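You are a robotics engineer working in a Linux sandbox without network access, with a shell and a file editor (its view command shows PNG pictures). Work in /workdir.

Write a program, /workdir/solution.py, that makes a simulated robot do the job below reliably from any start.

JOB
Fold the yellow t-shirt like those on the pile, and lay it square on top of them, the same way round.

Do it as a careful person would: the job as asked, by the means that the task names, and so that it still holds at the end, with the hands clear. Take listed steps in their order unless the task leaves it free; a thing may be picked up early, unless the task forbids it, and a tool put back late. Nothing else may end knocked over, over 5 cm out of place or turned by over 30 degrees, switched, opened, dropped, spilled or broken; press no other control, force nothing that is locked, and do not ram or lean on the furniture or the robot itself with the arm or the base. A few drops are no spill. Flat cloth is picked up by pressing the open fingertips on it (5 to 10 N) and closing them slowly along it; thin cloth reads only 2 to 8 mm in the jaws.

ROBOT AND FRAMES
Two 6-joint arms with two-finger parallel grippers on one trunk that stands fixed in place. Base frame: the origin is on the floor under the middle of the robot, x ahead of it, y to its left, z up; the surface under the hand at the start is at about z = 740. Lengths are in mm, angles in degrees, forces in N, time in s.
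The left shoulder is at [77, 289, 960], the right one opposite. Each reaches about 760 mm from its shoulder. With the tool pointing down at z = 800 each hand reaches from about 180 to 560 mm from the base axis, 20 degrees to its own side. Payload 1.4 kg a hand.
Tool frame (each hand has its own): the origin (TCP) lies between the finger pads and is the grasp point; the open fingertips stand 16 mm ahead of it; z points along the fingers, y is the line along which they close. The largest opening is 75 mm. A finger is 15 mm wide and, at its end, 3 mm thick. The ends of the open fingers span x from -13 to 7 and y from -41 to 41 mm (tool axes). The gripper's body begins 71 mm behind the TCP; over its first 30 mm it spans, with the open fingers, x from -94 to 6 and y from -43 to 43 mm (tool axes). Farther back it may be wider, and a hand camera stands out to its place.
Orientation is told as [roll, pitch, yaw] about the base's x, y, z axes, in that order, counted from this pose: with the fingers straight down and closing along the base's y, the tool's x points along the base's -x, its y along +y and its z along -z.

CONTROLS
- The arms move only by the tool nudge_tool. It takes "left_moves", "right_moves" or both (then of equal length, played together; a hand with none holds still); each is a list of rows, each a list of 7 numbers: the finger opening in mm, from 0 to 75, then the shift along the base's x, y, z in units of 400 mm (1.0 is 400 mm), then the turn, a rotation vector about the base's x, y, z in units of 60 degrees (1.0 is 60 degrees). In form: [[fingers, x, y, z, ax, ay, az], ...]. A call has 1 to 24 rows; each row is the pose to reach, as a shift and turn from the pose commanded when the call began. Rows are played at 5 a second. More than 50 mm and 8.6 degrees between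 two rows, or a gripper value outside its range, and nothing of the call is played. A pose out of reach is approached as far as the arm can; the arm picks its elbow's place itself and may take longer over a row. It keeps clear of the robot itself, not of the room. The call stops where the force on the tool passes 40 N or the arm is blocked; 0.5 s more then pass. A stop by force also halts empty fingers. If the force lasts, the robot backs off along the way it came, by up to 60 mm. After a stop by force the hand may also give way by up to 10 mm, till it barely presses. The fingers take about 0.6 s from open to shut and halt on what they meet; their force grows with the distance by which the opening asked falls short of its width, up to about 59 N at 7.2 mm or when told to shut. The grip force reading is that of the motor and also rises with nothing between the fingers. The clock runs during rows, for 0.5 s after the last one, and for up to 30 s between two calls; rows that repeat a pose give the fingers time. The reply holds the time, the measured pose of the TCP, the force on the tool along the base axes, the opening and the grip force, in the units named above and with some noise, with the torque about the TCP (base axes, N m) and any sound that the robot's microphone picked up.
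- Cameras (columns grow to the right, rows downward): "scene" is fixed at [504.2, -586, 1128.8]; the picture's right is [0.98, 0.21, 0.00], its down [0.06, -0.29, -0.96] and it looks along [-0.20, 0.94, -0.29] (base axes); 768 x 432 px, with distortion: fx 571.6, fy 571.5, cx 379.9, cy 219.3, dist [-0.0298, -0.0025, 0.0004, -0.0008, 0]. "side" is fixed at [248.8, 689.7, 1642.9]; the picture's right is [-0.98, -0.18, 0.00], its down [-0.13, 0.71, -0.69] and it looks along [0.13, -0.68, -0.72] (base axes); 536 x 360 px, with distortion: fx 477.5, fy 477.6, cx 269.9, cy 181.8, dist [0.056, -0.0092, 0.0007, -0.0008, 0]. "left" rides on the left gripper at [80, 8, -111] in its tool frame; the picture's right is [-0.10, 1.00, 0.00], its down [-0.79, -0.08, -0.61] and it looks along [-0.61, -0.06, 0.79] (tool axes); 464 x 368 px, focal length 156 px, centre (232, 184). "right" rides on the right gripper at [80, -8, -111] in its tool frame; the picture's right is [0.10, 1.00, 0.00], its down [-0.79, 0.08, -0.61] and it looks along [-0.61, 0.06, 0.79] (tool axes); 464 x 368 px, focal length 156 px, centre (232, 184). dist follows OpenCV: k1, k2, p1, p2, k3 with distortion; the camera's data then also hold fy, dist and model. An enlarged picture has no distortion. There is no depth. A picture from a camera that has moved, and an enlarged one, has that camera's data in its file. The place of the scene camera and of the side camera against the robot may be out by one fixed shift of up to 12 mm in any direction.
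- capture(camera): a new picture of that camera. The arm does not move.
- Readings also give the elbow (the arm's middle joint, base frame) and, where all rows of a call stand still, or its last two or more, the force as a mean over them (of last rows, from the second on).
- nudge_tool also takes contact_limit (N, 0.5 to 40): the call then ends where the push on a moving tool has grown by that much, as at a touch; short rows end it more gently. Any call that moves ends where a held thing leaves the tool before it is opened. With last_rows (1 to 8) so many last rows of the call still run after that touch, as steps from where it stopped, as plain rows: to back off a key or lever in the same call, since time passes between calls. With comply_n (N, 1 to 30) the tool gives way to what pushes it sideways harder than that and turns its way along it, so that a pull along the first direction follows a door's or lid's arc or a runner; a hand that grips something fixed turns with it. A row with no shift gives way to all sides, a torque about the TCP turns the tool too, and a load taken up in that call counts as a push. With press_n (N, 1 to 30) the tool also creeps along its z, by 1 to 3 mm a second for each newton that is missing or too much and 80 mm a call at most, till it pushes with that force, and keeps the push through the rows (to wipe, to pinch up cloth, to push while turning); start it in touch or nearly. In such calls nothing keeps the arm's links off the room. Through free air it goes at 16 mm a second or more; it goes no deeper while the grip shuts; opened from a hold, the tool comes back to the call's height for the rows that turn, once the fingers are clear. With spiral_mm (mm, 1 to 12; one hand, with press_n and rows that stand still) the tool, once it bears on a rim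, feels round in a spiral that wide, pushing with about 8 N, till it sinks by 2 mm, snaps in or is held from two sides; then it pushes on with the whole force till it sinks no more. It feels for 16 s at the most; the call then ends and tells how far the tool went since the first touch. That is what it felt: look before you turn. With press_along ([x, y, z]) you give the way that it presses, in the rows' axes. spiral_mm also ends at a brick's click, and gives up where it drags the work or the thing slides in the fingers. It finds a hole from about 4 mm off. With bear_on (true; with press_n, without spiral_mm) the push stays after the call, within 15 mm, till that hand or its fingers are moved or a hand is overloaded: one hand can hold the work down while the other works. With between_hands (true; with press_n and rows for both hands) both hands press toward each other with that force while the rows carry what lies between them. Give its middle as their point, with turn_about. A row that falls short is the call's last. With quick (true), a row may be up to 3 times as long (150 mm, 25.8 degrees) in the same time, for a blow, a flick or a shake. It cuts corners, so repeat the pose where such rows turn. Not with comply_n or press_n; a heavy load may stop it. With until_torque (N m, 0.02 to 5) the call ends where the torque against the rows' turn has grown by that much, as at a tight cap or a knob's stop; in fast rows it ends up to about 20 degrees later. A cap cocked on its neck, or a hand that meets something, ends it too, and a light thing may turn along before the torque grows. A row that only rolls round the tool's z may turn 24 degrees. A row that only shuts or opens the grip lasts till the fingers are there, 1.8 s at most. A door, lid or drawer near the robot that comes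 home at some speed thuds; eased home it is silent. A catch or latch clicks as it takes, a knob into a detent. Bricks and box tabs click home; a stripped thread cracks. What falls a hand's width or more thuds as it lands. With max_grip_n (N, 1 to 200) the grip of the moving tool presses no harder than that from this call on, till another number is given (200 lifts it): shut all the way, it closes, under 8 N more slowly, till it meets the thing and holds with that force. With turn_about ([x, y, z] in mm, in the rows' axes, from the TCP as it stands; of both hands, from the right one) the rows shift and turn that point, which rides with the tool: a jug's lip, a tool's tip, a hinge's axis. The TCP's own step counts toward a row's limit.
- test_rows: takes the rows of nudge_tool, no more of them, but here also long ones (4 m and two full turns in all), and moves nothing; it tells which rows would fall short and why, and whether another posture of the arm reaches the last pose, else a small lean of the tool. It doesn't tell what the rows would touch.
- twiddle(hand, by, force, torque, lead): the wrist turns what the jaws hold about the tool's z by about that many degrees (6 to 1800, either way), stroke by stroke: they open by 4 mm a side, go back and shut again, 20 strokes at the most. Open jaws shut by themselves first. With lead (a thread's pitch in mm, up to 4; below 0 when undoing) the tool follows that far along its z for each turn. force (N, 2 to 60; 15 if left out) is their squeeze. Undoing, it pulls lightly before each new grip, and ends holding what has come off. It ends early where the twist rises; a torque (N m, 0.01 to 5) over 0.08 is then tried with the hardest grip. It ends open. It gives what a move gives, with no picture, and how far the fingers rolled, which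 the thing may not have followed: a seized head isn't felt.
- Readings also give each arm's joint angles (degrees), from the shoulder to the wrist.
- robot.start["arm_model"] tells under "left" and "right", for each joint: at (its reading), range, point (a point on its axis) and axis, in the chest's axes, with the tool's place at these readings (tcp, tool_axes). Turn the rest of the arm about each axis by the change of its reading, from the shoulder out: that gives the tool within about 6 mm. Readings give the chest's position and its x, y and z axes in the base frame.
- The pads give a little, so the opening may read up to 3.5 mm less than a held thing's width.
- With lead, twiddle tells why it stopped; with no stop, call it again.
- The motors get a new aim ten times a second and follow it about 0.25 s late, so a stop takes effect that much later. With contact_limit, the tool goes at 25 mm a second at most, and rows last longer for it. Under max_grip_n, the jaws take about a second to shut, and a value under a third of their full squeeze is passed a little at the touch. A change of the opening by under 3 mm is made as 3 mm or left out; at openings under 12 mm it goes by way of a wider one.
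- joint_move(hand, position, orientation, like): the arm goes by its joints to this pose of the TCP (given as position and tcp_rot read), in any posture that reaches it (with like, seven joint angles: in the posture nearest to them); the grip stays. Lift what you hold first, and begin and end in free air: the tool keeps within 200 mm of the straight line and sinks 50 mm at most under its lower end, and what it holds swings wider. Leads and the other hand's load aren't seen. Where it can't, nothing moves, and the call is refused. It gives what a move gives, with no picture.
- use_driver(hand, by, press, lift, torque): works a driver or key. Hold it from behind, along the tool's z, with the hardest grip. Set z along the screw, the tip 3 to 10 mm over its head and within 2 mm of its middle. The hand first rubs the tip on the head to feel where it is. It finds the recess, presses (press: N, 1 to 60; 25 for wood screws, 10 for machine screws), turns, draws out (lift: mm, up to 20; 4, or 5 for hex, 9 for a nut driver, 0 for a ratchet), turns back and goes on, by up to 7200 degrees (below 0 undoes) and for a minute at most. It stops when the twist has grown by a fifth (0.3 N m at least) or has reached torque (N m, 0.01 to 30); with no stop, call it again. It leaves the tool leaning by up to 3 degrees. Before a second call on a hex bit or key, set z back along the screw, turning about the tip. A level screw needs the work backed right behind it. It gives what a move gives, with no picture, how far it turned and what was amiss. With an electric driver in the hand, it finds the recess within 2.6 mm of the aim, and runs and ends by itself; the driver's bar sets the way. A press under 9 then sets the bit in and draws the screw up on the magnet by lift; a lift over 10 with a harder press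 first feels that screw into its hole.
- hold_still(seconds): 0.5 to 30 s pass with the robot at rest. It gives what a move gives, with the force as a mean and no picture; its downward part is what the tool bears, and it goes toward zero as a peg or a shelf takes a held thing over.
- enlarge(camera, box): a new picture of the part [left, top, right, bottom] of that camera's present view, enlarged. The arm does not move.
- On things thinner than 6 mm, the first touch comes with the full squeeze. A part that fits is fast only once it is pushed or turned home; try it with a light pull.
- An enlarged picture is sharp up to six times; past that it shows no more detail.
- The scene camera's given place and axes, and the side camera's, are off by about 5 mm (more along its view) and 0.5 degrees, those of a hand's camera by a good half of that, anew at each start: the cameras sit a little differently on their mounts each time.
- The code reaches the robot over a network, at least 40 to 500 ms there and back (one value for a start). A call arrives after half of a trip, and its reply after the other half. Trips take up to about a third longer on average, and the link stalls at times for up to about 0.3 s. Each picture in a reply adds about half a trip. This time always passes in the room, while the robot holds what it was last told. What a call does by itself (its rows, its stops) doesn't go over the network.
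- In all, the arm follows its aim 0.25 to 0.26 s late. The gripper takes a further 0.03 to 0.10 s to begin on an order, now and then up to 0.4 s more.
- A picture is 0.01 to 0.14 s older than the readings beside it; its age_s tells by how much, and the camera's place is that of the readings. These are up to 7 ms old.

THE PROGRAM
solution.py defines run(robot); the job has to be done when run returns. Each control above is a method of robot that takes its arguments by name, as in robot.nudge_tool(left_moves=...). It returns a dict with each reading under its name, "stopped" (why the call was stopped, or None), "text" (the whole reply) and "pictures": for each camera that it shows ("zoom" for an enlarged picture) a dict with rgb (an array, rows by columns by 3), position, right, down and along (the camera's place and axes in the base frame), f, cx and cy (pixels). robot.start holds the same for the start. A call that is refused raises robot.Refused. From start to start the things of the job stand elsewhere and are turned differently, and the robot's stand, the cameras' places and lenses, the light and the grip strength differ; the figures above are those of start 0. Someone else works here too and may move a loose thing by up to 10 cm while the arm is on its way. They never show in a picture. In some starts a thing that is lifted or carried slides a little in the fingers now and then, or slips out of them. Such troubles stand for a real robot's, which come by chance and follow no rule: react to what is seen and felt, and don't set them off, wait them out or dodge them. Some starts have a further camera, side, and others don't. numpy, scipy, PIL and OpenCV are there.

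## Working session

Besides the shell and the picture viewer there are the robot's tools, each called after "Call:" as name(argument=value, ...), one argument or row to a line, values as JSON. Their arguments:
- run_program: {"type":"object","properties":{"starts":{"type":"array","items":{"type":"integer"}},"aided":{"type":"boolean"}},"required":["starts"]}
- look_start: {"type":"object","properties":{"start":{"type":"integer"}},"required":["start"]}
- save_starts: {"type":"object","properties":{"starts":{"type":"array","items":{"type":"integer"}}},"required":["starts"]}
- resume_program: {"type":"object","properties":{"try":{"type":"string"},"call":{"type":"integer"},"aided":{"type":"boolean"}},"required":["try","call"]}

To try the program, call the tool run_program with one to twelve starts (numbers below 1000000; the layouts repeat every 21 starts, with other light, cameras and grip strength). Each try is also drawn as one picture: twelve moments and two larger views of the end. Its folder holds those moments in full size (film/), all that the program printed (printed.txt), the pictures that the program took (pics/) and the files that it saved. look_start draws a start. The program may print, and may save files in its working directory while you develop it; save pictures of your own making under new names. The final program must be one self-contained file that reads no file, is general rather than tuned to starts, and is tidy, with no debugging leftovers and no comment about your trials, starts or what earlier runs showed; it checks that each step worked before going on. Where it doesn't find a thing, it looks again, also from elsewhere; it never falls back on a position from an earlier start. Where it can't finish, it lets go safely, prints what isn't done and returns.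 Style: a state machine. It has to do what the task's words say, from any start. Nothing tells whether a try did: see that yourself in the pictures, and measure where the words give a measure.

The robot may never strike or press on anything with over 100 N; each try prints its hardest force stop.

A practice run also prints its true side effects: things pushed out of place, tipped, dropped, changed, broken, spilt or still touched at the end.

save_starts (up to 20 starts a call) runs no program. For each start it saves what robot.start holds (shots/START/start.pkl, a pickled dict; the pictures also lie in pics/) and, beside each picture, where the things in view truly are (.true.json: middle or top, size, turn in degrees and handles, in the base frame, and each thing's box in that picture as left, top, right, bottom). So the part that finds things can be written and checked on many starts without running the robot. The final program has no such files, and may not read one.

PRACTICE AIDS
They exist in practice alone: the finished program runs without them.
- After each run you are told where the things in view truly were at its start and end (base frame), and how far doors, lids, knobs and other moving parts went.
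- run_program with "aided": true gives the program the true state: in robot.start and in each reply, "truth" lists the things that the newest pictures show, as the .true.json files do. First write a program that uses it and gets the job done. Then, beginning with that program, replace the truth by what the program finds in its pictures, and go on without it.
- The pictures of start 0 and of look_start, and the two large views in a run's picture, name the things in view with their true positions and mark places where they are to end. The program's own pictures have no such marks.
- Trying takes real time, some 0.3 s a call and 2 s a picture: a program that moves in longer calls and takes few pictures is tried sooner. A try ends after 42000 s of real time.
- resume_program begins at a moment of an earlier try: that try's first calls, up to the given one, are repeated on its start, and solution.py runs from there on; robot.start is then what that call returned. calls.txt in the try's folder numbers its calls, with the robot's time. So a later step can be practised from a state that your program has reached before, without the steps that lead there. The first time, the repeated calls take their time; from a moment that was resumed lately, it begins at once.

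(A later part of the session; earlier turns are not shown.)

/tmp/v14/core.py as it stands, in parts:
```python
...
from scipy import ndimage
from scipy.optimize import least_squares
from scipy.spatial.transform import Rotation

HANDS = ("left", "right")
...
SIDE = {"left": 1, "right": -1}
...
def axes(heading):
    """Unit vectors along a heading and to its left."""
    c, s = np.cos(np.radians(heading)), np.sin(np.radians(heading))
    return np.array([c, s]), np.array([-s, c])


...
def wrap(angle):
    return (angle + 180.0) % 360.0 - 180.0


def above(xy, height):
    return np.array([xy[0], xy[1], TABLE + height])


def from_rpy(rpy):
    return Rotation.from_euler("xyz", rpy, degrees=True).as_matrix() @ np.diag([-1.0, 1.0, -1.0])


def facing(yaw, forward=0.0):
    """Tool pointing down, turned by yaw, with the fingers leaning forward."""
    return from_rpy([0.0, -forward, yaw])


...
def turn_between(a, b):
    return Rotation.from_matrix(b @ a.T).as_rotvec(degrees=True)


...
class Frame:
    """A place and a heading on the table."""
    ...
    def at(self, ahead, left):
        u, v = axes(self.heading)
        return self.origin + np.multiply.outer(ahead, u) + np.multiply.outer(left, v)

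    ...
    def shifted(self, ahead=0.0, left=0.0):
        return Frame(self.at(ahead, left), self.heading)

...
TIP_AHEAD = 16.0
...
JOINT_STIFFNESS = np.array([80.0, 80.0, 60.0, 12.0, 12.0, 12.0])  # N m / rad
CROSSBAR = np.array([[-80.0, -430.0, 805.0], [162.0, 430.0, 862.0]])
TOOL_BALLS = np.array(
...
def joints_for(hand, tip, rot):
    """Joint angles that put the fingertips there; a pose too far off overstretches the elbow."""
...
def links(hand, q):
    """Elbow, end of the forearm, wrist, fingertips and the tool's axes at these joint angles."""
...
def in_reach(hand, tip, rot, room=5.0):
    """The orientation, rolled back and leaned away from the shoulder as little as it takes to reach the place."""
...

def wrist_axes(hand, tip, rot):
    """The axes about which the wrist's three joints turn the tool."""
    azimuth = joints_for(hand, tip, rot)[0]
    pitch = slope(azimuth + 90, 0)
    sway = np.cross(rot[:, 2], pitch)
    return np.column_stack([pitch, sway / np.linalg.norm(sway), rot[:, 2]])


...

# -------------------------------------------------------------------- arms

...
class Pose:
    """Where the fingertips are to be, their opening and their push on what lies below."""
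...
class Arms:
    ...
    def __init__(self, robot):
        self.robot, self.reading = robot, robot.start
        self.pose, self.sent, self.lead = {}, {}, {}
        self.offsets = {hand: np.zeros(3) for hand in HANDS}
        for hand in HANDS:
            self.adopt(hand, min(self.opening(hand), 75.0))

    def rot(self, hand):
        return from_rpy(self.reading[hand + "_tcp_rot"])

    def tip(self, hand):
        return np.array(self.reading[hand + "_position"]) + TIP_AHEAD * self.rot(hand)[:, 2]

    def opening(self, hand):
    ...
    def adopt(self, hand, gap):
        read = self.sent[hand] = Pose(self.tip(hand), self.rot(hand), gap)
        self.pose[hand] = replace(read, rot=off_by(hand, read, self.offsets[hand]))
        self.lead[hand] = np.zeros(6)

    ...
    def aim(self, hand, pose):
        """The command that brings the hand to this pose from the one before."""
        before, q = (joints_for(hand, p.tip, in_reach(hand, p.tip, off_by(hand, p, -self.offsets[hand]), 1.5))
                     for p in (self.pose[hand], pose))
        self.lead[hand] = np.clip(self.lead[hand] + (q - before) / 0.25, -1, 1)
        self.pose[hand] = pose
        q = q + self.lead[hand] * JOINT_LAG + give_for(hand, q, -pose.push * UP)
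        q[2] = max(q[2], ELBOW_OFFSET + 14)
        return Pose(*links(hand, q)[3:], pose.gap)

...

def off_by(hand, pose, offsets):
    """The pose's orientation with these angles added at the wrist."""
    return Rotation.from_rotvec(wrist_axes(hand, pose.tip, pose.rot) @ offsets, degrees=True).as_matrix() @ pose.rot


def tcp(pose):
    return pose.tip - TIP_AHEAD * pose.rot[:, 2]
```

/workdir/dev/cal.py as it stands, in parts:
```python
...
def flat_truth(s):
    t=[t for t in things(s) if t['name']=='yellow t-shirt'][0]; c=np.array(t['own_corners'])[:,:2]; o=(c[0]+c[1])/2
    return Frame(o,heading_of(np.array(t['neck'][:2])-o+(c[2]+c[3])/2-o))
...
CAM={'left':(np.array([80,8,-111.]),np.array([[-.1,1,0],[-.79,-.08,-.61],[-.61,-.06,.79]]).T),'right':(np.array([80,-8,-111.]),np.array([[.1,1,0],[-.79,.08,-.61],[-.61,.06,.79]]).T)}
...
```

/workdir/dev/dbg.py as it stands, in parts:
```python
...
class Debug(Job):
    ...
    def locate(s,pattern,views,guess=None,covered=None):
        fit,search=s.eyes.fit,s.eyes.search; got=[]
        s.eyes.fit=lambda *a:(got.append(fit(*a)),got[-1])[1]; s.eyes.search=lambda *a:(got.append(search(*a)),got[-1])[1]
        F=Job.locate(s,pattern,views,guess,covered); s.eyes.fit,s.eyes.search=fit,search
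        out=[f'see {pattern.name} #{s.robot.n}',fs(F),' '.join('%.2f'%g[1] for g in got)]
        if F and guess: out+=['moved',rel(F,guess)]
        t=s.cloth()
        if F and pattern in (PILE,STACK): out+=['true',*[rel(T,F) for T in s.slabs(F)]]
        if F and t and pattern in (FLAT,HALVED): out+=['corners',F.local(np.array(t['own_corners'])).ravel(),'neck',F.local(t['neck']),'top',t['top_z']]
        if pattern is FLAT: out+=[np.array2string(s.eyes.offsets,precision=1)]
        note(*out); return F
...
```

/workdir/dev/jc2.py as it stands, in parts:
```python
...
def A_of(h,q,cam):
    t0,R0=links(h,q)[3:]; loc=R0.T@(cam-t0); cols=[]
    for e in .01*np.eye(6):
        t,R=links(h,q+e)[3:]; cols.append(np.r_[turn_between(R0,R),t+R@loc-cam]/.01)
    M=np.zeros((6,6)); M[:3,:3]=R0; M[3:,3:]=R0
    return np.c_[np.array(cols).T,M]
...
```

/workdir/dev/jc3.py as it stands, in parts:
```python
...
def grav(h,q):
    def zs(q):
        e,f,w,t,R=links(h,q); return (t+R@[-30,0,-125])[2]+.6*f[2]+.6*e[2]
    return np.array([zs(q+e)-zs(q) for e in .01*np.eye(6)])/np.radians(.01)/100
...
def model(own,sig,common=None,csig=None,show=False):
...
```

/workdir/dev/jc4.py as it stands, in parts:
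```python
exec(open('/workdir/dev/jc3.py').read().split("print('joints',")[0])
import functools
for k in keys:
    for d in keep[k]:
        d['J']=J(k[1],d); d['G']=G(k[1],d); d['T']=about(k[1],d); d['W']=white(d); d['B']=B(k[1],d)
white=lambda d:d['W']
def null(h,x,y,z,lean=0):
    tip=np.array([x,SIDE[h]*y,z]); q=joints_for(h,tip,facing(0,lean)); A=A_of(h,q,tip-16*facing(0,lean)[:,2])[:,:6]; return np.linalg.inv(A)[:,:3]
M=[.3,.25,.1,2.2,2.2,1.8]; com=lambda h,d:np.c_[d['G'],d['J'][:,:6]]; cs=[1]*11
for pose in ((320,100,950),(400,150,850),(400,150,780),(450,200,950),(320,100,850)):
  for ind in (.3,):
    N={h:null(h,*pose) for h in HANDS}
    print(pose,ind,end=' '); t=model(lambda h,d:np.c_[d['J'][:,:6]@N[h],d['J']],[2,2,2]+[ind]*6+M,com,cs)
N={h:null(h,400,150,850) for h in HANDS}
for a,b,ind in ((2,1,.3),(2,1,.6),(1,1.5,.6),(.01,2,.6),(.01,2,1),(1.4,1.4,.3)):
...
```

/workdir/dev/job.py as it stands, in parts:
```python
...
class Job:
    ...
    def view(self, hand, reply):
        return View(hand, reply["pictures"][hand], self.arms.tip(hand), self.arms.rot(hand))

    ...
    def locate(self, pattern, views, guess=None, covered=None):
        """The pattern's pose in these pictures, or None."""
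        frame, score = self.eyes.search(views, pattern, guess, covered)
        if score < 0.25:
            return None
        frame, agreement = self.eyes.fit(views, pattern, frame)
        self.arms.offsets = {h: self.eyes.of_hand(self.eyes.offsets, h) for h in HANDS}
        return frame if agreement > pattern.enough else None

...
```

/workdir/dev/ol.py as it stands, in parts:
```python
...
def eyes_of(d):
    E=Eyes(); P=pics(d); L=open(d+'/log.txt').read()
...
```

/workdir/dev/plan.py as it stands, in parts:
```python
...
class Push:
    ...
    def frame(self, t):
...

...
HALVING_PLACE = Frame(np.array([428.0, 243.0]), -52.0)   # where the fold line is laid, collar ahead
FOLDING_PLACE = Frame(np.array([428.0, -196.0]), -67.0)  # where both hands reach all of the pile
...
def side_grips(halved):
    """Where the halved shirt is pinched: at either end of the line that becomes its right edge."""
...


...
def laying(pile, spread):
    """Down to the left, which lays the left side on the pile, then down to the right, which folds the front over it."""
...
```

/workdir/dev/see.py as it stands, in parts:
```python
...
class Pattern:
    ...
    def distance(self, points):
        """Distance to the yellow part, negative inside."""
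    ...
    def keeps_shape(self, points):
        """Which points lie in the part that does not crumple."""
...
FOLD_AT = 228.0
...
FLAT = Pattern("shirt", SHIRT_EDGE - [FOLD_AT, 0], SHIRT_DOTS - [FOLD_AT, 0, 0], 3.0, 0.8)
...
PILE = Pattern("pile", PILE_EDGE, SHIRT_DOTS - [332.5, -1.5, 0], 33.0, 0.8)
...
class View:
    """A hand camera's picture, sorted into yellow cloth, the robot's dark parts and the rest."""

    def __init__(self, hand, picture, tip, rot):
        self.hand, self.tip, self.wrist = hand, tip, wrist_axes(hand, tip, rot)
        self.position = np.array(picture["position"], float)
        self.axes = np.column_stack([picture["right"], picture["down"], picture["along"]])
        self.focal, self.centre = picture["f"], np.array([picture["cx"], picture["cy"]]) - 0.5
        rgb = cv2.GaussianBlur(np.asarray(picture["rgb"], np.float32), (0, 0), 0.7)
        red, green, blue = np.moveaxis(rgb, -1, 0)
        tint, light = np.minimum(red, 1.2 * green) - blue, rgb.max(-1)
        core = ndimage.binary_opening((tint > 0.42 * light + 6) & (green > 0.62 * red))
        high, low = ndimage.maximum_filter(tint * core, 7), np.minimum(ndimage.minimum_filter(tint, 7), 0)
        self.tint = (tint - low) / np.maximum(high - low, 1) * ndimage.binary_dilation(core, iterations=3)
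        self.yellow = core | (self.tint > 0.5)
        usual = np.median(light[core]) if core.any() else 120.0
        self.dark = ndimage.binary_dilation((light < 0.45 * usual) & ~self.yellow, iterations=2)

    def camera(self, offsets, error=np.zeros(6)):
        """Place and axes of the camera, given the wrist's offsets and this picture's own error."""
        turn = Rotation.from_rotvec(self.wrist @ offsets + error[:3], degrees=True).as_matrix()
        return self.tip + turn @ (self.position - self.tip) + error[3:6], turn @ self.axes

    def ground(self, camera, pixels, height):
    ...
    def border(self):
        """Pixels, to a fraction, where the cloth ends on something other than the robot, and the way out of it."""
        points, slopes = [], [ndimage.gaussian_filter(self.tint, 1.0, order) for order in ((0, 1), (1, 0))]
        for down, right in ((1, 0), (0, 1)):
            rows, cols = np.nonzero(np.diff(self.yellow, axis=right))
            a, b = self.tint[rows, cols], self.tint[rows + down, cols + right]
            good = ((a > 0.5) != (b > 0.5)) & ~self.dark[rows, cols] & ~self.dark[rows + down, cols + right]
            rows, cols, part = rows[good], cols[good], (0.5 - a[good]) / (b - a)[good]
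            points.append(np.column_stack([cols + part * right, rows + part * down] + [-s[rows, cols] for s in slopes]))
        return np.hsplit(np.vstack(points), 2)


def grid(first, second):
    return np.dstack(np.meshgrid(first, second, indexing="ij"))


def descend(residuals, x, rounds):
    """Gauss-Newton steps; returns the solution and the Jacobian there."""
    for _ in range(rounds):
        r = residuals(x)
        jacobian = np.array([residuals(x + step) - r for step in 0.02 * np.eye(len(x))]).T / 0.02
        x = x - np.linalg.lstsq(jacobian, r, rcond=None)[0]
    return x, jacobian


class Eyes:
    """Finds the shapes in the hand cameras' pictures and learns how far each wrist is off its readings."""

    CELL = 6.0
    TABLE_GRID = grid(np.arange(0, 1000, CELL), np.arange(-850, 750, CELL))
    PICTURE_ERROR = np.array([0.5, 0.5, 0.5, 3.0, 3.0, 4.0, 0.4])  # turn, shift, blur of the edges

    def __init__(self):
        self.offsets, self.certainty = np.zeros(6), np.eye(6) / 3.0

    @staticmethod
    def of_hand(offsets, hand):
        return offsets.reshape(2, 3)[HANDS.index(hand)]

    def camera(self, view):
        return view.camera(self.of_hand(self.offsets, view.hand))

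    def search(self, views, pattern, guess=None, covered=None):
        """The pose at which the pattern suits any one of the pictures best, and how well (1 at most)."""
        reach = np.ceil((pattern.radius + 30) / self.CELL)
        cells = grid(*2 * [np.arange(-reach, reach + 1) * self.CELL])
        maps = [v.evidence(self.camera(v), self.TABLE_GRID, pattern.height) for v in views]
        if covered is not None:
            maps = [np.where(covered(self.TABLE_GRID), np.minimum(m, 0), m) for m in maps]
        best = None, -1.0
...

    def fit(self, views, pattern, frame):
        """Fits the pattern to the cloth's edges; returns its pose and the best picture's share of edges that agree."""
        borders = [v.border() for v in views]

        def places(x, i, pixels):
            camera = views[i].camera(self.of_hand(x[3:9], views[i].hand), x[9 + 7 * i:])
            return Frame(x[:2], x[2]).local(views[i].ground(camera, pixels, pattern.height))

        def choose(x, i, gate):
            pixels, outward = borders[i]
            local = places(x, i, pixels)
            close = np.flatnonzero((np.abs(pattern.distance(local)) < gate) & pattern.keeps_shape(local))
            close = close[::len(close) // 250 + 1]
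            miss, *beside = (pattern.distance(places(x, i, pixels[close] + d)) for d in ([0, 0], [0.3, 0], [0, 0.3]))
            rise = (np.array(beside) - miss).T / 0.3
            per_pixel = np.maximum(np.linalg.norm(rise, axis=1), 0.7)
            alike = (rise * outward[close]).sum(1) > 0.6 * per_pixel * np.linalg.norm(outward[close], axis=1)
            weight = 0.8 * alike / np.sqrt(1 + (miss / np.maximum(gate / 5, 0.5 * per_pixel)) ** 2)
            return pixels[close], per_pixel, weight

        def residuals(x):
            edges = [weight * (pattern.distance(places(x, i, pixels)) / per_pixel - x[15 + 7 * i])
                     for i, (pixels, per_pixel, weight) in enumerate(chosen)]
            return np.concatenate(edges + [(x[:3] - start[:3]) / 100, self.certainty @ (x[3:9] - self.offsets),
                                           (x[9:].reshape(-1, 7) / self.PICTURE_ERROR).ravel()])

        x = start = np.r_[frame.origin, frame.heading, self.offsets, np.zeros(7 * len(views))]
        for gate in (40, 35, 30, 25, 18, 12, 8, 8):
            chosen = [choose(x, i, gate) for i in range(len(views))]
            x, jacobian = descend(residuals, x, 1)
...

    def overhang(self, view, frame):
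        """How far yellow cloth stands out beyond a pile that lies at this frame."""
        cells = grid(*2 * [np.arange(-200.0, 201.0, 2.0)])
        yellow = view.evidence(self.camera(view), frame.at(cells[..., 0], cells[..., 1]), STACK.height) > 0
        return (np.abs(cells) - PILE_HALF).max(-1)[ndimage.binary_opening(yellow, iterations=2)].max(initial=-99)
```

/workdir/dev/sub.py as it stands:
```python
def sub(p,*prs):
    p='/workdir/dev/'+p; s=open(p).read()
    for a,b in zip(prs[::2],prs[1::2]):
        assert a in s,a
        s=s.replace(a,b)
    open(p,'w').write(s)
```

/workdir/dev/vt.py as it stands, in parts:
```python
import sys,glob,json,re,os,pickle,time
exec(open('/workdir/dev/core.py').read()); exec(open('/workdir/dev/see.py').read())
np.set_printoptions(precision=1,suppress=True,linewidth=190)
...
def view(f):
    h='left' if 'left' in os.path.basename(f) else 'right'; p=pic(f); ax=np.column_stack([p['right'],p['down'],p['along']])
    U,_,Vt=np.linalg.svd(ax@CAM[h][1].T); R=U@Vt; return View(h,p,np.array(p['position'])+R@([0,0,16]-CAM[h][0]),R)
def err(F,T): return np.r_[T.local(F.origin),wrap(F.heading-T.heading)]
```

```bash
cd /workdir; cat > dev/jc5.py <<'E'
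exec(open('/workdir/dev/jc4.py').read().split("for pose in")[0])
BT=np.vstack([np.zeros((3,3)),np.eye(3)]); N={h:null(h,350,120,880) for h in HANDS}
Q0={h:joints_for(h,np.array([350,SIDE[h]*120,880.]),facing(0)) for h in HANDS}
def run(name,f,sig): print(name,end=' '); t=model(f,sig,com,cs); print('     ',np.array2string(t.std(0),precision=2)); return t
run('base',lambda h,d:np.c_[d['J'],BT],[1,1,1,2,2,2]+M+[8]*3)
run('tool',lambda h,d:d['J'],[1,1,1,2,2,2]+M[:3]+[8]*3)
run('null+scale',lambda h,d:np.c_[d['J'][:,:6]@N[h],d['J'],d['J'][:,:6]*(d['q']-Q0[h])/57],[2]*3+[.3]*6+M+[.7]*6)
run('null+grav',lambda h,d:np.c_[d['J'][:,:6]@N[h],d['J'],d['J'][:,1:6]*(grav(h,d['q'])-grav(h,Q0[h]))[1:]],[2]*3+[.3]*6+M+[.2,.3,.5,.5,1])
run('null+tip',lambda h,d:np.c_[d['J'][:,:6]@N[h],d['T'],d['J']],[1.2]*3+[1.4]*3+[.3]*6+M)
Tb=lambda d:np.vstack([np.eye(3),np.cross(np.radians(np.eye(3)),d['cam']-d['tip']).T])
run('null+tip(base axes)',lambda h,d:np.c_[d['J'][:,:6]@N[h],Tb(d),d['J']],[1.2]*3+[1.4]*3+[.3]*6+M)
run('null+tip(tool axes)',lambda h,d:np.c_[d['J'][:,:6]@N[h],Tb(d)@d['R'],d['J']],[1.2]*3+[1.4]*3+[.3]*6+M)
run('null+tip+tip',lambda h,d:np.c_[d['J'][:,:6]@N[h],Tb(d)@d['R'],d['T'],Tb(d),d['J']],[1.2]*3+[1.]*9+[.3]*6+M)
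E
python3 dev/jc5.py | cut -c1-200
```

```text
base chi2/view 3.04 evidence 1878 [-0.11 -0.63  0.16  0.31 -1.82 -0.05 -0.55 -2.74  0.26  0.14 -0.54]
      [0.36 0.4  0.34 1.75 1.38 2.15 0.34 0.18 0.01 2.35 2.09 0.89 8.18 4.05 2.7 ]
tool chi2/view 5.71 evidence 2463 [-0.15 -0.53 -0.   -0.39 -1.92 -0.2  -1.19 -1.51 -0.14  0.17 -0.43]
      [0.65 1.54 1.71 2.05 1.39 2.03 0.31 0.17 0.01 2.29 2.6  2.4 ]
null+scale chi2/view 4.05 evidence 2131 [-0.16 -0.47 -0.21 -1.18 -1.2  -0.08 -1.17 -1.27 -0.44  0.04 -0.46]
      [1.65 1.72 2.35 0.36 0.15 0.17 0.16 0.2  0.08 0.31 0.2  0.01 2.11 2.2  1.32 0.33 0.6  0.31 0.13 0.31 0.07]
null+grav chi2/view 4.52 evidence 2088 [-0.15 -0.51  0.03 -0.21 -2.   -0.13 -1.17 -1.4  -0.33  0.05 -0.45]
      [1.63 1.71 2.35 0.32 0.14 0.18 0.16 0.18 0.08 0.32 0.23 0.01 2.04 2.25 1.42 0.15 0.17 0.17 0.22 0.13]
null+tip chi2/view 3.91 evidence 1909 [-0.05 -0.3  -0.21  0.24 -2.04 -0.12  0.49 -2.03  0.96 -0.06 -0.38]
      [0.98 0.64 0.96 1.2  0.99 1.38 0.29 0.16 0.22 0.19 0.18 0.07 0.34 0.2  0.01 2.09 1.79 1.33]
null+tip(base axes) chi2/view 4.37 evidence 2118 [-0.07 -0.29 -0.23 -0.62 -1.61 -0.22  0.19 -1.81  0.83  0.17 -0.61]
      [1.15 0.96 2.17 0.8  0.78 0.25 0.31 0.15 0.23 0.21 0.22 0.17 0.32 0.25 0.02 2.04 2.05 1.3 ]
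null+tip(tool axes) chi2/view 5.61 evidence 2275 [-0.15 -0.51 -0.01 -0.27 -2.03 -0.19 -1.13 -1.51 -0.24  0.16 -0.34]
      [1.52 1.54 0.96 0.39 0.24 1.36 0.27 0.14 0.19 0.2  0.17 0.07 0.06 0.05 0.01 1.95 1.72 1.51]
null+tip+tip chi2/view 3.71 evidence 2015 [-0.06 -0.3  -0.26 -0.15 -1.78 -0.2   0.31 -1.99  0.92  0.11 -0.44]
      [0.93 0.7  0.98 0.42 0.31 0.7  1.07 0.71 0.7  0.39 0.37 0.21 0.29 0.15 0.22 0.19 0.17 0.07 0.06 0.05 0.01 1.94 1.5  1.24]
```

```bash
cd /workdir; cat > dev/jc6.py <<'E'
exec(open('/workdir/dev/jc5.py').read().split("run('base'")[0])
def ref(h,x,y,z,lean=0):
    tip=np.array([x,SIDE[h]*y,z]); R=facing(0,lean); return A_of(h,joints_for(h,tip,R),tip-16*R[:,2])[3:,:6]
def zeroed(d,Z): A=d['J'].copy(); A[3:,:6]-=Z; return A
for pose in ((320,100,950),(400,150,850),(400,150,760),(400,0,800),(400,300,800)):
    Z={h:ref(h,*pose) for h in HANDS}
    t=run(str(pose),lambda h,d:np.c_[zeroed(d,Z[h]),BT],[.5,.5,.5,2,2,2]+M+[2]*3)
for k in keys:
    for d in keep[k]: d['Z']=A_of(k[1],keep[k][0]['q'],keep[k][0]['tip'])[3:,:6]
t=run('start',lambda h,d:np.c_[zeroed(d,d['Z']),BT],[.5,.5,.5,2,2,2]+M+[2]*3)
t=run('base',lambda h,d:np.c_[d['J'],BT],[.5,.5,.5,2,2,2]+M+[9]*3)
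for k,x in zip(keys,t): print(k[0],k[1][0],x[:6],x[12:],-ref(k[1],400,150,850)@x[:6])
E
python3 dev/jc6.py | cut -c1-200
```

```text
(320, 100, 950) chi2/view 3.16 evidence 1793 [-0.11 -0.65  0.17  0.32 -1.86 -0.13 -0.27 -2.83  0.6  -0.34 -0.38]
      [0.3  0.31 0.18 1.79 1.37 2.18 0.35 0.19 0.01 2.3  2.09 1.25 1.98 3.79 1.21]
(400, 150, 850) chi2/view 3.11 evidence 1740 [-0.11 -0.63  0.15  0.3  -1.85 -0.11 -0.35 -2.69  0.33 -0.22 -0.47]
      [0.3  0.3  0.17 1.86 1.37 2.18 0.34 0.19 0.01 2.35 2.02 1.23 1.14 3.11 1.14]
(400, 150, 760) chi2/view 3.11 evidence 1743 [-0.11 -0.63  0.14  0.29 -1.86 -0.11 -0.33 -2.7   0.26 -0.22 -0.45]
      [0.3  0.29 0.16 1.9  1.37 2.18 0.34 0.18 0.01 2.36 2.02 1.22 1.03 3.13 1.13]
(400, 0, 800) chi2/view 3.14 evidence 1814 [-0.1  -0.65  0.16  0.35 -1.86 -0.14 -0.25 -2.86  0.6  -0.35 -0.3 ]
      [0.33 0.3  0.17 1.86 1.38 2.16 0.35 0.18 0.01 2.37 2.15 1.25 1.79 4.4  1.16]
(400, 300, 800) chi2/view 3.11 evidence 1705 [-0.13 -0.58  0.09  0.2  -1.86 -0.07 -0.66 -2.28 -0.17  0.04 -0.51]
      [0.31 0.3  0.17 1.87 1.37 2.19 0.34 0.18 0.01 2.35 2.   1.17 0.81 1.84 1.19]
start chi2/view 3.19 evidence 1823 [-0.11 -0.63  0.14  0.28 -1.85 -0.13 -0.38 -2.65  0.46 -0.34 -0.31]
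      [0.29 0.35 0.18 1.78 1.37 2.18 0.34 0.19 0.01 2.29 2.11 1.24 2.37 4.19 1.15]
base chi2/view 3.07 evidence 1846 [-0.11 -0.62  0.15  0.32 -1.82 -0.05 -0.57 -2.83  0.26  0.14 -0.54]
      [0.31 0.28 0.17 1.83 1.37 2.17 0.34 0.18 0.01 2.36 2.09 0.89 8.31 4.27 2.42]
0 l [ 0.4  0.1 -0.2  0.1 -2.2  3.9] [-1.5  6.9 -2.4] [ 0.8  6.5 -0.7]
0 r [-0.7 -0.  -0.4 -1.4  3.4  1.4] [-6.2 -8.1 -4.2] [-5.4 -7.1 -1.4]
2 l [ 0.   0.2 -0.1 -0.4 -0.5 -0.5] [-1.8  2.   0.5] [-1.2  1.3  1. ]
2 r [ 0.1 -0.1  0.1  1.8  0.1 -0.3] [ 6.8 -5.6 -6.6] [ 7.7  1.9 -1.8]
3 l [-0.3  0.1 -0.1 -1.   1.2 -3.1] [-3.8 -2.3 -1.7] [-4.6 -2.1  1.4]
3 r [-0.1  0.1  0.2  2.2  1.4 -4. ] [10.4 -7.9 -1.6] [10.8 -2.3 -0.6]
4 l [-0.3  0.4  0.3  3.1  0.4  0. ] [13.3  2.1 -0.9] [14.6 -4.9  1.2]
4 r [ 0.4 -0.4 -0.1 -0.6 -1.4 -0.6] [-4.8 -2.  -5.4] [-3.6 -0.5 -1.9]
5 l [-0.3  0.  -0.  -1.3  0.6  1.5] [-6.1  2.6  1.4] [-5.1  3.2  1. ]
5 r [ 0.1  0.1  0.   3.7 -0.6  3.8] [15.  -1.7 -6.7] [14.3  9.9 -1.9]
7 l [ 0.1  0.1 -0.3 -1.2 -1.1  1.4] [-8.4  4.3 -0.6] [-5.3  5.5  0.1]
7 r [-0.  -0.1 -0.3 -1.3  1.2  0.3] [-6.2 -4.9 -3.3] [-5.3 -5.2 -0.8]
11 l [-0.1 -0.1 -0.1  1.1 -0.2  0.7] [ 1.5  2.7 -2.9] [ 4.2 -0.2 -1.7]
11 r [-0.   0.1  0.2  2.4 -0.  -2.3] [11.2 -2.5  0.4] [10.1  2.6 -0.2]
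13 l [-0.2 -0.6 -0.   0.6  0.6 -4.5] [ 1.8 -1.1 -4.5] [ 1.1 -4.2 -4.3]
13 r [-0.2  0.4  0.1 -0.1  1.5 -1.9] [ 1.2 -6.3  0.9] [ 1.6 -3.9  2.4]
15 l [-0.2 -0.4 -0.2 -3.   0.2  0.7] [-14.3   3.2  -4.1] [-12.9   6.3  -1.2]
15 r [ 0.1  0.3 -0.1 -1.2  0.3  0.1] [-4.6 -3.2 -0.2] [-4.3 -3.2  2. ]
20 l [ 0.6 -0.5  0.2 -3.1 -2.7  0. ] [-15.2   4.9  -5.2] [-10.5   8.3  -0.8]
20 r [ 0.5  0.3  0.   0.5 -1.6  1.2] [ 3.4  0.9 -2.5] [2.1 2.9 1.9]
```

```bash
cd /workdir; cat > dev/jc7.py <<'E'
exec(open('/workdir/dev/jc6.py').read().split("for pose in")[0])
def gz(h,q):
    t,R=links(h,q)[3:]; return -A_of(h,q,t+R@[-35,0,-125])[5,:6]
for k in keys:
    for d in keep[k]: d['g']=gz(k[1],d['q'])
for pose in ((400,300,800),(400,400,800),(450,350,900)):
    Z={h:ref(h,*pose) for h in HANDS}; g0={h:gz(h,joints_for(h,np.array([pose[0],SIDE[h]*pose[1],pose[2]],float),facing(0))) for h in HANDS}
    own=lambda h,d:np.c_[zeroed(d,Z[h]),BT]; sg=[.35,.35,.35,2,2,2]+M+[1.5]*3
    print(pose,g0['left'],'none',end=' '); model(own,sg)
    print('  rel',end=' '); model(own,sg,lambda h,d:(d['J'][:,:6]*(d['g']-g0[h]))[:,1:],[1]*5)
    print('  abs, tip zeroed',end=' '); model(own,sg,lambda h,d:(d['J'][:,:6]*d['g']-BT@Z[h]*g0[h])[:,1:],[1]*5)
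    print('  rel+const',end=' '); model(own,sg,lambda h,d:np.c_[(d['J'][:,:6]*(d['g']-g0[h]))[:,1:],own(h,d)],[1]*5+sg)
E
python3 dev/jc7.py | cut -c1-250
```

```text
(400, 300, 800) [-0.   6.2  3.7 -0.2 -0.  -0. ] none chi2/view 4.19 evidence 1899 []
  rel chi2/view 3.21 evidence 1676 [ 0.18  0.27 -0.04 -0.15  1.86]
  abs, tip zeroed chi2/view 3.48 evidence 1769 [ 0.08  0.07  0.23 -0.14  2.19]
  rel+const chi2/view 3.15 evidence 1670 [ 0.19  0.26 -0.07 -0.2   1.7  -0.05 -0.19 -0.3   0.36  0.18 -0.62  0.09 -0.16 -0.   -1.49  0.24 -0.41  1.44  0.04 -1.6 ]
(400, 400, 800) [-0.   6.4  3.7 -0.2 -0.  -0. ] none chi2/view 4.23 evidence 1924 []
  rel chi2/view 3.26 evidence 1711 [ 0.19  0.27 -0.05 -0.1   1.87]
  abs, tip zeroed chi2/view 3.53 evidence 1807 [ 0.07  0.09  0.19 -0.09  2.22]
  rel+const chi2/view 3.21 evidence 1699 [ 0.2   0.21 -0.02 -0.15  1.69 -0.06 -0.31 -0.02  0.28  0.19 -0.6   0.09 -0.16 -0.   -1.47  0.26 -0.36  1.15  0.7  -1.88]
(450, 350, 900) [-0.   7.1  4.2 -0.2 -0.  -0. ] none chi2/view 4.19 evidence 1898 []
  rel chi2/view 3.19 evidence 1687 [ 0.19  0.31 -0.07 -0.08  1.86]
  abs, tip zeroed chi2/view 3.52 evidence 1797 [ 0.07  0.05  0.24 -0.08  2.18]
  rel+const chi2/view 3.15 evidence 1672 [ 0.19  0.27 -0.07 -0.17  1.7  -0.06 -0.08 -0.17  0.42  0.18 -0.61  0.09 -0.16 -0.   -1.45  0.29 -0.15 -0.02  0.26 -2.59]
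```

```bash
cd /workdir; mkdir -p dev/v19; cp dev/{core,see,plan,job,dbg}.py dev/v19/; python3 - <<'E'
exec(open('dev/sub.py').read())
s=open('dev/core.py').read()
a=s.index('def wrist_axes'); b=s.index('# -------------------------------------------------------------------- arms')
s=s[:a]+'''def joint_effects(hand, q, point=np.zeros(3)):
    """Turn and shift of a point on the tool (tool axes, from the fingertips) for a degree at each joint."""
    (tip, rot), *moved = (links(hand, q + step)[3:] for step in 0.01 * np.eye(7, 6, -1))
    return np.array([np.r_[turn_between(rot, r), t - tip + (r - rot) @ point] for t, r in moved]).T / 0.01


def give_for(hand, q, force):
    """Joint offsets that make the soft arm put this force on the fingertips."""
    return np.degrees(np.degrees(force @ joint_effects(hand, q)[3:]) / 1000 / JOINT_STIFFNESS)


def reading_error(hand, tip, rot, point=np.zeros(3)):
    """Turn and shift of a point on the tool from where it is read: for each joint's offset, and by the arm's weight."""
    q, true_at = joints_for(hand, tip, rot), joints_for(hand, above([400, SIDE[hand] * 300], 60), facing(0))
    effects, zeroed = joint_effects(hand, q, point), joint_effects(hand, true_at) * (np.arange(6) > 2)[:, None]
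    load = joint_effects(hand, true_at, HAND_WEIGHT_AT)[5] - joint_effects(hand, q, HAND_WEIGHT_AT)[5]
    return effects - zeroed, effects @ (JOINT_SAG * load)


'''+s[b:]
a=s.index('def off_by'); b=s.index('def tcp(')
s=s[:a]+s[b:]
open('dev/core.py','w').write(s)
sub('core.py','''CROSSBAR = np.array''','''JOINT_SAG = np.array([0.0, 0.19, 0.27, 0.0, 0.0, 1.8])            # degrees for each mm a degree lowers the hand
HAND_WEIGHT_AT = np.array([-35.0, 0.0, -125.0])
CROSSBAR = np.array''',
'{hand: np.zeros(3) for hand in HANDS}','{hand: np.zeros(6) for hand in HANDS}',
'''    def rot(self, hand):
        return from_rpy(self.reading[hand + "_tcp_rot"])

    def tip(self, hand):
        return np.array(self.reading[hand + "_position"]) + TIP_AHEAD * self.rot(hand)[:, 2]
''','''    def read(self, hand, gap=0.0):
        rot = from_rpy(self.reading[hand + "_tcp_rot"])
        return Pose(np.array(self.reading[hand + "_position"]) + TIP_AHEAD * rot[:, 2], rot, gap)

    def corrected(self, hand, pose, sign=1):
        """The true pose for a reading; with sign -1, the reading for a true pose."""
        effects, sag = reading_error(hand, pose.tip, pose.rot)
        turn, shift = np.split(sign * (effects @ self.offsets[hand] + sag), 2)
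        return replace(pose, tip=pose.tip + shift, rot=Rotation.from_rotvec(turn, degrees=True).as_matrix() @ pose.rot)

    def tip(self, hand):
        return self.corrected(hand, self.read(hand)).tip
''',
'''        read = self.sent[hand] = Pose(self.tip(hand), self.rot(hand), gap)
        self.pose[hand] = replace(read, rot=off_by(hand, read, self.offsets[hand]))
''','''        self.sent[hand] = self.read(hand, gap)
        self.pose[hand] = self.corrected(hand, self.sent[hand])
''',
'''        before, q = (joints_for(hand, p.tip, in_reach(hand, p.tip, off_by(hand, p, -self.offsets[hand]), 1.5))
                     for p in (self.pose[hand], pose))
''','''        readings = (self.corrected(hand, p, -1) for p in (self.pose[hand], pose))
        before, q = (joints_for(hand, p.tip, in_reach(hand, p.tip, p.rot, 1.5)) for p in readings)
''','from scipy.optimize import least_squares\n','from scipy.linalg import block_diag\n')
s=open('dev/see.py').read()
a=s.index('def descend'); b=s.index('class Eyes'); s=s[:a]+s[b:]
a=s.index('    def fit(self'); b=s.index('    def overhang')
s=s[:a]+'''    def fit(self, views, pattern, frame):
        """Fits the pattern to the cloth's edges; returns its pose and the best picture's share of edges that agree."""
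        own = np.tile([0.3, 0.3, 0.3, 1.5, 1.5, 1 + pattern.height / 6, 0.4], len(views))
        prior = block_diag(np.eye(3) / 100, self.certainty, np.diag(1 / own))
        x = start = np.r_[frame.origin, frame.heading, self.errors.ravel(), 0 * own]
        maps = np.zeros((len(views), 10, len(x)))
        for i, view in enumerate(views):
            maps[i, :3, :3] = np.eye(3)
            maps[i, 3:9, 3:27] = np.kron(np.eye(2)[HANDS.index(view.hand)], view.effects)
            maps[i, 3:, 27 + 7 * i:34 + 7 * i] = np.eye(7)
        for gate in (40, 35, 30, 25, 18, 12, 8, 8):
            misfits = [view.misfit(pattern, m @ x, gate) for view, m in zip(views, maps)]
            slopes = np.vstack([prior] + [misfit[:, 1:] @ m for misfit, m in zip(misfits, maps)])
            misses = np.concatenate([prior @ (x - start)] + [misfit[:, 0] for misfit in misfits])
            x = x - np.linalg.lstsq(slopes, misses, rcond=None)[0]
        agreement = max(view.agreement(pattern, m @ x) for view, m in zip(views, maps))
        if pattern is FLAT and agreement > pattern.enough:
            spread = np.linalg.inv(slopes.T @ slopes)[3:27, 3:27]
            self.errors, self.certainty = x[3:27].reshape(2, 12), np.linalg.cholesky(np.linalg.inv(spread)).T
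        return Frame(x[:2], wrap(x[2])), agreement

'''+s[b:]
open('dev/see.py','w').write(s)
sub('see.py','''    def __init__(self, hand, picture, tip, rot):
        self.hand, self.tip, self.wrist = hand, tip, wrist_axes(hand, tip, rot)
        self.position = np.array(picture["position"], float)
''','''    def __init__(self, hand, picture, pose):
        self.hand, self.position = hand, np.array(picture["position"], float)
        joints, self.sag = reading_error(hand, pose.tip, pose.rot, (self.position - pose.tip) @ pose.rot)
        self.effects = np.hstack([joints, block_diag(pose.rot, pose.rot)])
''','''~self.yellow, iterations=2)
''','''~self.yellow, iterations=2)
        self.edges, self.outward = self.border()
''','''    def camera(self, offsets, error=np.zeros(6)):
        """Place and axes of the camera, given the wrist's offsets and this picture's own error."""
        turn = Rotation.from_rotvec(self.wrist @ offsets + error[:3], degrees=True).as_matrix()
        return self.tip + turn @ (self.position - self.tip) + error[3:6], turn @ self.axes
''','''    def camera(self, error):
        """Place and axes of the camera, given its turn and shift from the reading."""
        turn, shift = np.split(error + self.sag, 2)
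        return self.position + shift, Rotation.from_rotvec(turn, degrees=True).as_matrix() @ self.axes
''','''        return np.hsplit(np.vstack(points), 2)
''','''        return np.hsplit(np.vstack(points), 2)

    def places(self, pattern, x, pixels):
        """Pixels in the pattern's frame; x holds that frame, the camera's turn and shift, and the edges' blur."""
        return Frame(x[:2], x[2]).local(self.ground(self.camera(x[3:9]), pixels, pattern.height))

    def edges_near(self, pattern, x, gate):
        local = self.places(pattern, x, self.edges)
        close = np.flatnonzero((np.abs(pattern.distance(local)) < gate) & pattern.keeps_shape(local))
        return close[::len(close) // 250 + 1]

    def misfit(self, pattern, x, gate):
        """For each edge point near the pattern: its weighted miss in pixels, and how that changes with x."""
        close = self.edges_near(pattern, x, gate)
        pixels, outward = self.edges[close], self.outward[close]
        miss, *beside = (pattern.distance(self.places(pattern, x, pixels + d)) for d in ([0, 0], [0.3, 0], [0, 0.3]))
        rise = (np.array(beside) - miss).T / 0.3
        per_pixel = np.maximum(np.linalg.norm(rise, axis=1), 0.7)
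        alike = (rise * outward).sum(1) > 0.6 * per_pixel * np.linalg.norm(outward, axis=1)
        weight = 0.6 * alike / np.sqrt(1 + (miss / np.maximum(gate / 5, 0.5 * per_pixel)) ** 2)
        slopes = [(pattern.distance(self.places(pattern, x + d, pixels)) - miss) / 0.02 for d in 0.02 * np.eye(9, 10)]
        return (np.array([miss - x[9] * per_pixel, *slopes, -per_pixel]) * weight / per_pixel).T

    def agreement(self, pattern, x):
        misses = pattern.distance(self.places(pattern, x, self.edges[self.edges_near(pattern, x, 25)]))
        return np.mean(np.abs(misses) < 5) if len(misses) > 60 else 0.0
''','''    PICTURE_ERROR = np.array([0.5, 0.5, 0.5, 3.0, 3.0, 4.0, 0.4])  # turn, shift, blur of the edges

    def __init__(self):
        self.offsets, self.certainty = np.zeros(6), np.eye(6) / 3.0

    @staticmethod
    def of_hand(offsets, hand):
        return offsets.reshape(2, 3)[HANDS.index(hand)]

    def camera(self, view):
        return view.camera(self.of_hand(self.offsets, view.hand))
''','''    USUAL_ERRORS = [0.35, 0.35, 0.35, 2, 2, 2, 0.3, 0.3, 0.1, 2.3, 2.3, 2]  # joints, turn and shift of the camera

    def __init__(self):
        self.errors, self.certainty = np.zeros((2, 12)), np.diag(1 / np.tile(self.USUAL_ERRORS, 2))

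    def camera(self, view):
        return view.camera(view.effects @ self.errors[HANDS.index(view.hand)])
''',"learns how far each wrist is off its readings","learns how far each arm is off its readings")
sub('job.py','self.arms.tip(hand), self.arms.rot(hand))','self.arms.read(hand))','{h: self.eyes.of_hand(self.eyes.offsets, h) for h in HANDS}','dict(zip(HANDS, self.eyes.errors[:, :6]))')
sub('dbg.py','np.array2string(s.eyes.offsets,precision=1)','np.array2string(s.eyes.errors[:,3:6].ravel(),precision=1)')
sub('vt.py',"View(h,p,np.array(p['position'])+R@([0,0,16]-CAM[h][0]),R)","View(h,p,Pose(np.array(p['position'])+R@([0,0,16]-CAM[h][0]),R,0))")
E
cat > dev/vt8.py <<'E'
exec(open('/workdir/dev/ol.py').read()); exec(open('/workdir/dev/plan.py').read())
SLV={0:34,2:-11,3:-19,4:56,5:-2,7:33,11:-9,13:36,15:27,20:16}
ST=laying(FOLDING_PLACE,80)[0][0],side_grips(HALVING_PLACE.shifted(99))
for s in SLV:
    d=f'/workdir/runs/019_start{s}'; t=time.time(); E,P,L=eyes_of(d); t=time.time()-t
    e=[[(lambda A,g:(A@E.errors[i,:6]+g)[3:])(*reading_error(h,st[h].tip,st[h].rot)) for i,h in enumerate(HANDS)] for st in ST]
    dz=(e[0][1]-e[0][0])[2]; db=(e[1][1]-e[1][0])[:2]@axes(-52)[1]
    m=re.search(r'see shirt #(\d+)',L); n=int(m.group(1)); T=flat_truth(s).shifted(FOLD_AT); F,a=E.fit([view(P[n-1]),view(P[n])],FLAT,T)
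    out=[]
    for m in re.finditer(r'see pile #(\d+) \((\S+) (\S+) (\S+)\).*true \(.*\) \((\S+) (\S+) (\S+)\)',L.split('== inspect')[0].split('== grip_halved')[0]):
        n,x,y,h,a,b,c=map(int,m.groups()); G=Frame(np.array([x,y],float),h); TT=Frame(G.at(a,b),h+c); G2,ag=E.fit([view(P[n])],PILE,G); out.append((err(G,TT),err(G2,TT)))
    print('%2d slv %3d dz %5.1f db %5.1f tot %5.1f'%(s,SLV[s],dz,db,dz+db),'%.1fs'%t,err(F,T),'pile first',out[0][0].round(),out[0][1].round(),'last',out[-1][0].round(),out[-1][1].round())
E
python3 dev/vt8.py
```

```text
 0 slv  34 dz  15.1 db  -5.9 tot   9.2 0.5s [-3.3 -0.7 -0.5] pile first [6. 5. 1.] [ 2.  2. -0.] last [0. 6. 0.] [-1.  1. -1.]
 2 slv -11 dz   0.0 db  -5.9 tot  -5.9 0.5s [-3.   1.3  0.2] pile first [ 1. -2.  1.] [ 0. -1.  1.] last [-2.  5.  0.] [2. 2. 0.]
 3 slv -19 dz  -6.7 db -14.2 tot -20.9 0.5s [-3.2  1.   0.6] pile first [-0.  1.  1.] [1. 2. 1.] last [-4.  7.  1.] [0. 2. 0.]
 4 slv  56 dz  16.4 db  -6.2 tot  10.2 0.5s [1.7 1.4 0. ] pile first [3. 2. 0.] [3. 1. 0.] last [-2.  5.  0.] [ 0.  5. -0.]
 5 slv  -2 dz  -6.7 db  -0.9 tot  -7.7 0.5s [-0.3  4.   0.5] pile first [7. 5. 1.] [6. 7. 1.] last [-8. 10.  0.] [-1.  7.  0.]
 7 slv  33 dz   7.0 db  -2.4 tot   4.6 0.5s [-1.2 -1.  -0.1] pile first [-5.  3.  0.] [-2.  1.  0.] last [2. 1. 0.] [ 2.  1. -0.]
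11 slv  -9 dz   2.4 db  -9.6 tot  -7.2 0.5s [-1.5 -2.   0.5] pile first [ 5. -1.  1.] [ 6. -3.  1.] last [-2.  5.  0.] [4. 5. 1.]
13 slv  36 dz   2.6 db -10.1 tot  -7.6 0.5s [1.  3.3 0.7] pile first [-1.  0.  0.] [2. 1. 0.] last [-3.  7.  1.] [-1.  5.  1.]
15 slv  27 dz  -2.5 db   0.2 tot  -2.3 0.5s [-3.8 -1.   0.4] pile first [4. 6. 0.] [-2.  2.  0.] last [ 1. -1. -1.] [ 3. -1. -0.]
20 slv  16 dz  -2.0 db   4.8 tot   2.8 0.6s [-4.4  3.8  0.7] pile first [-1.  2.  1.] [-5.  4.  1.] last [-3.  1.  0.] [-1. -1.  1.]
```

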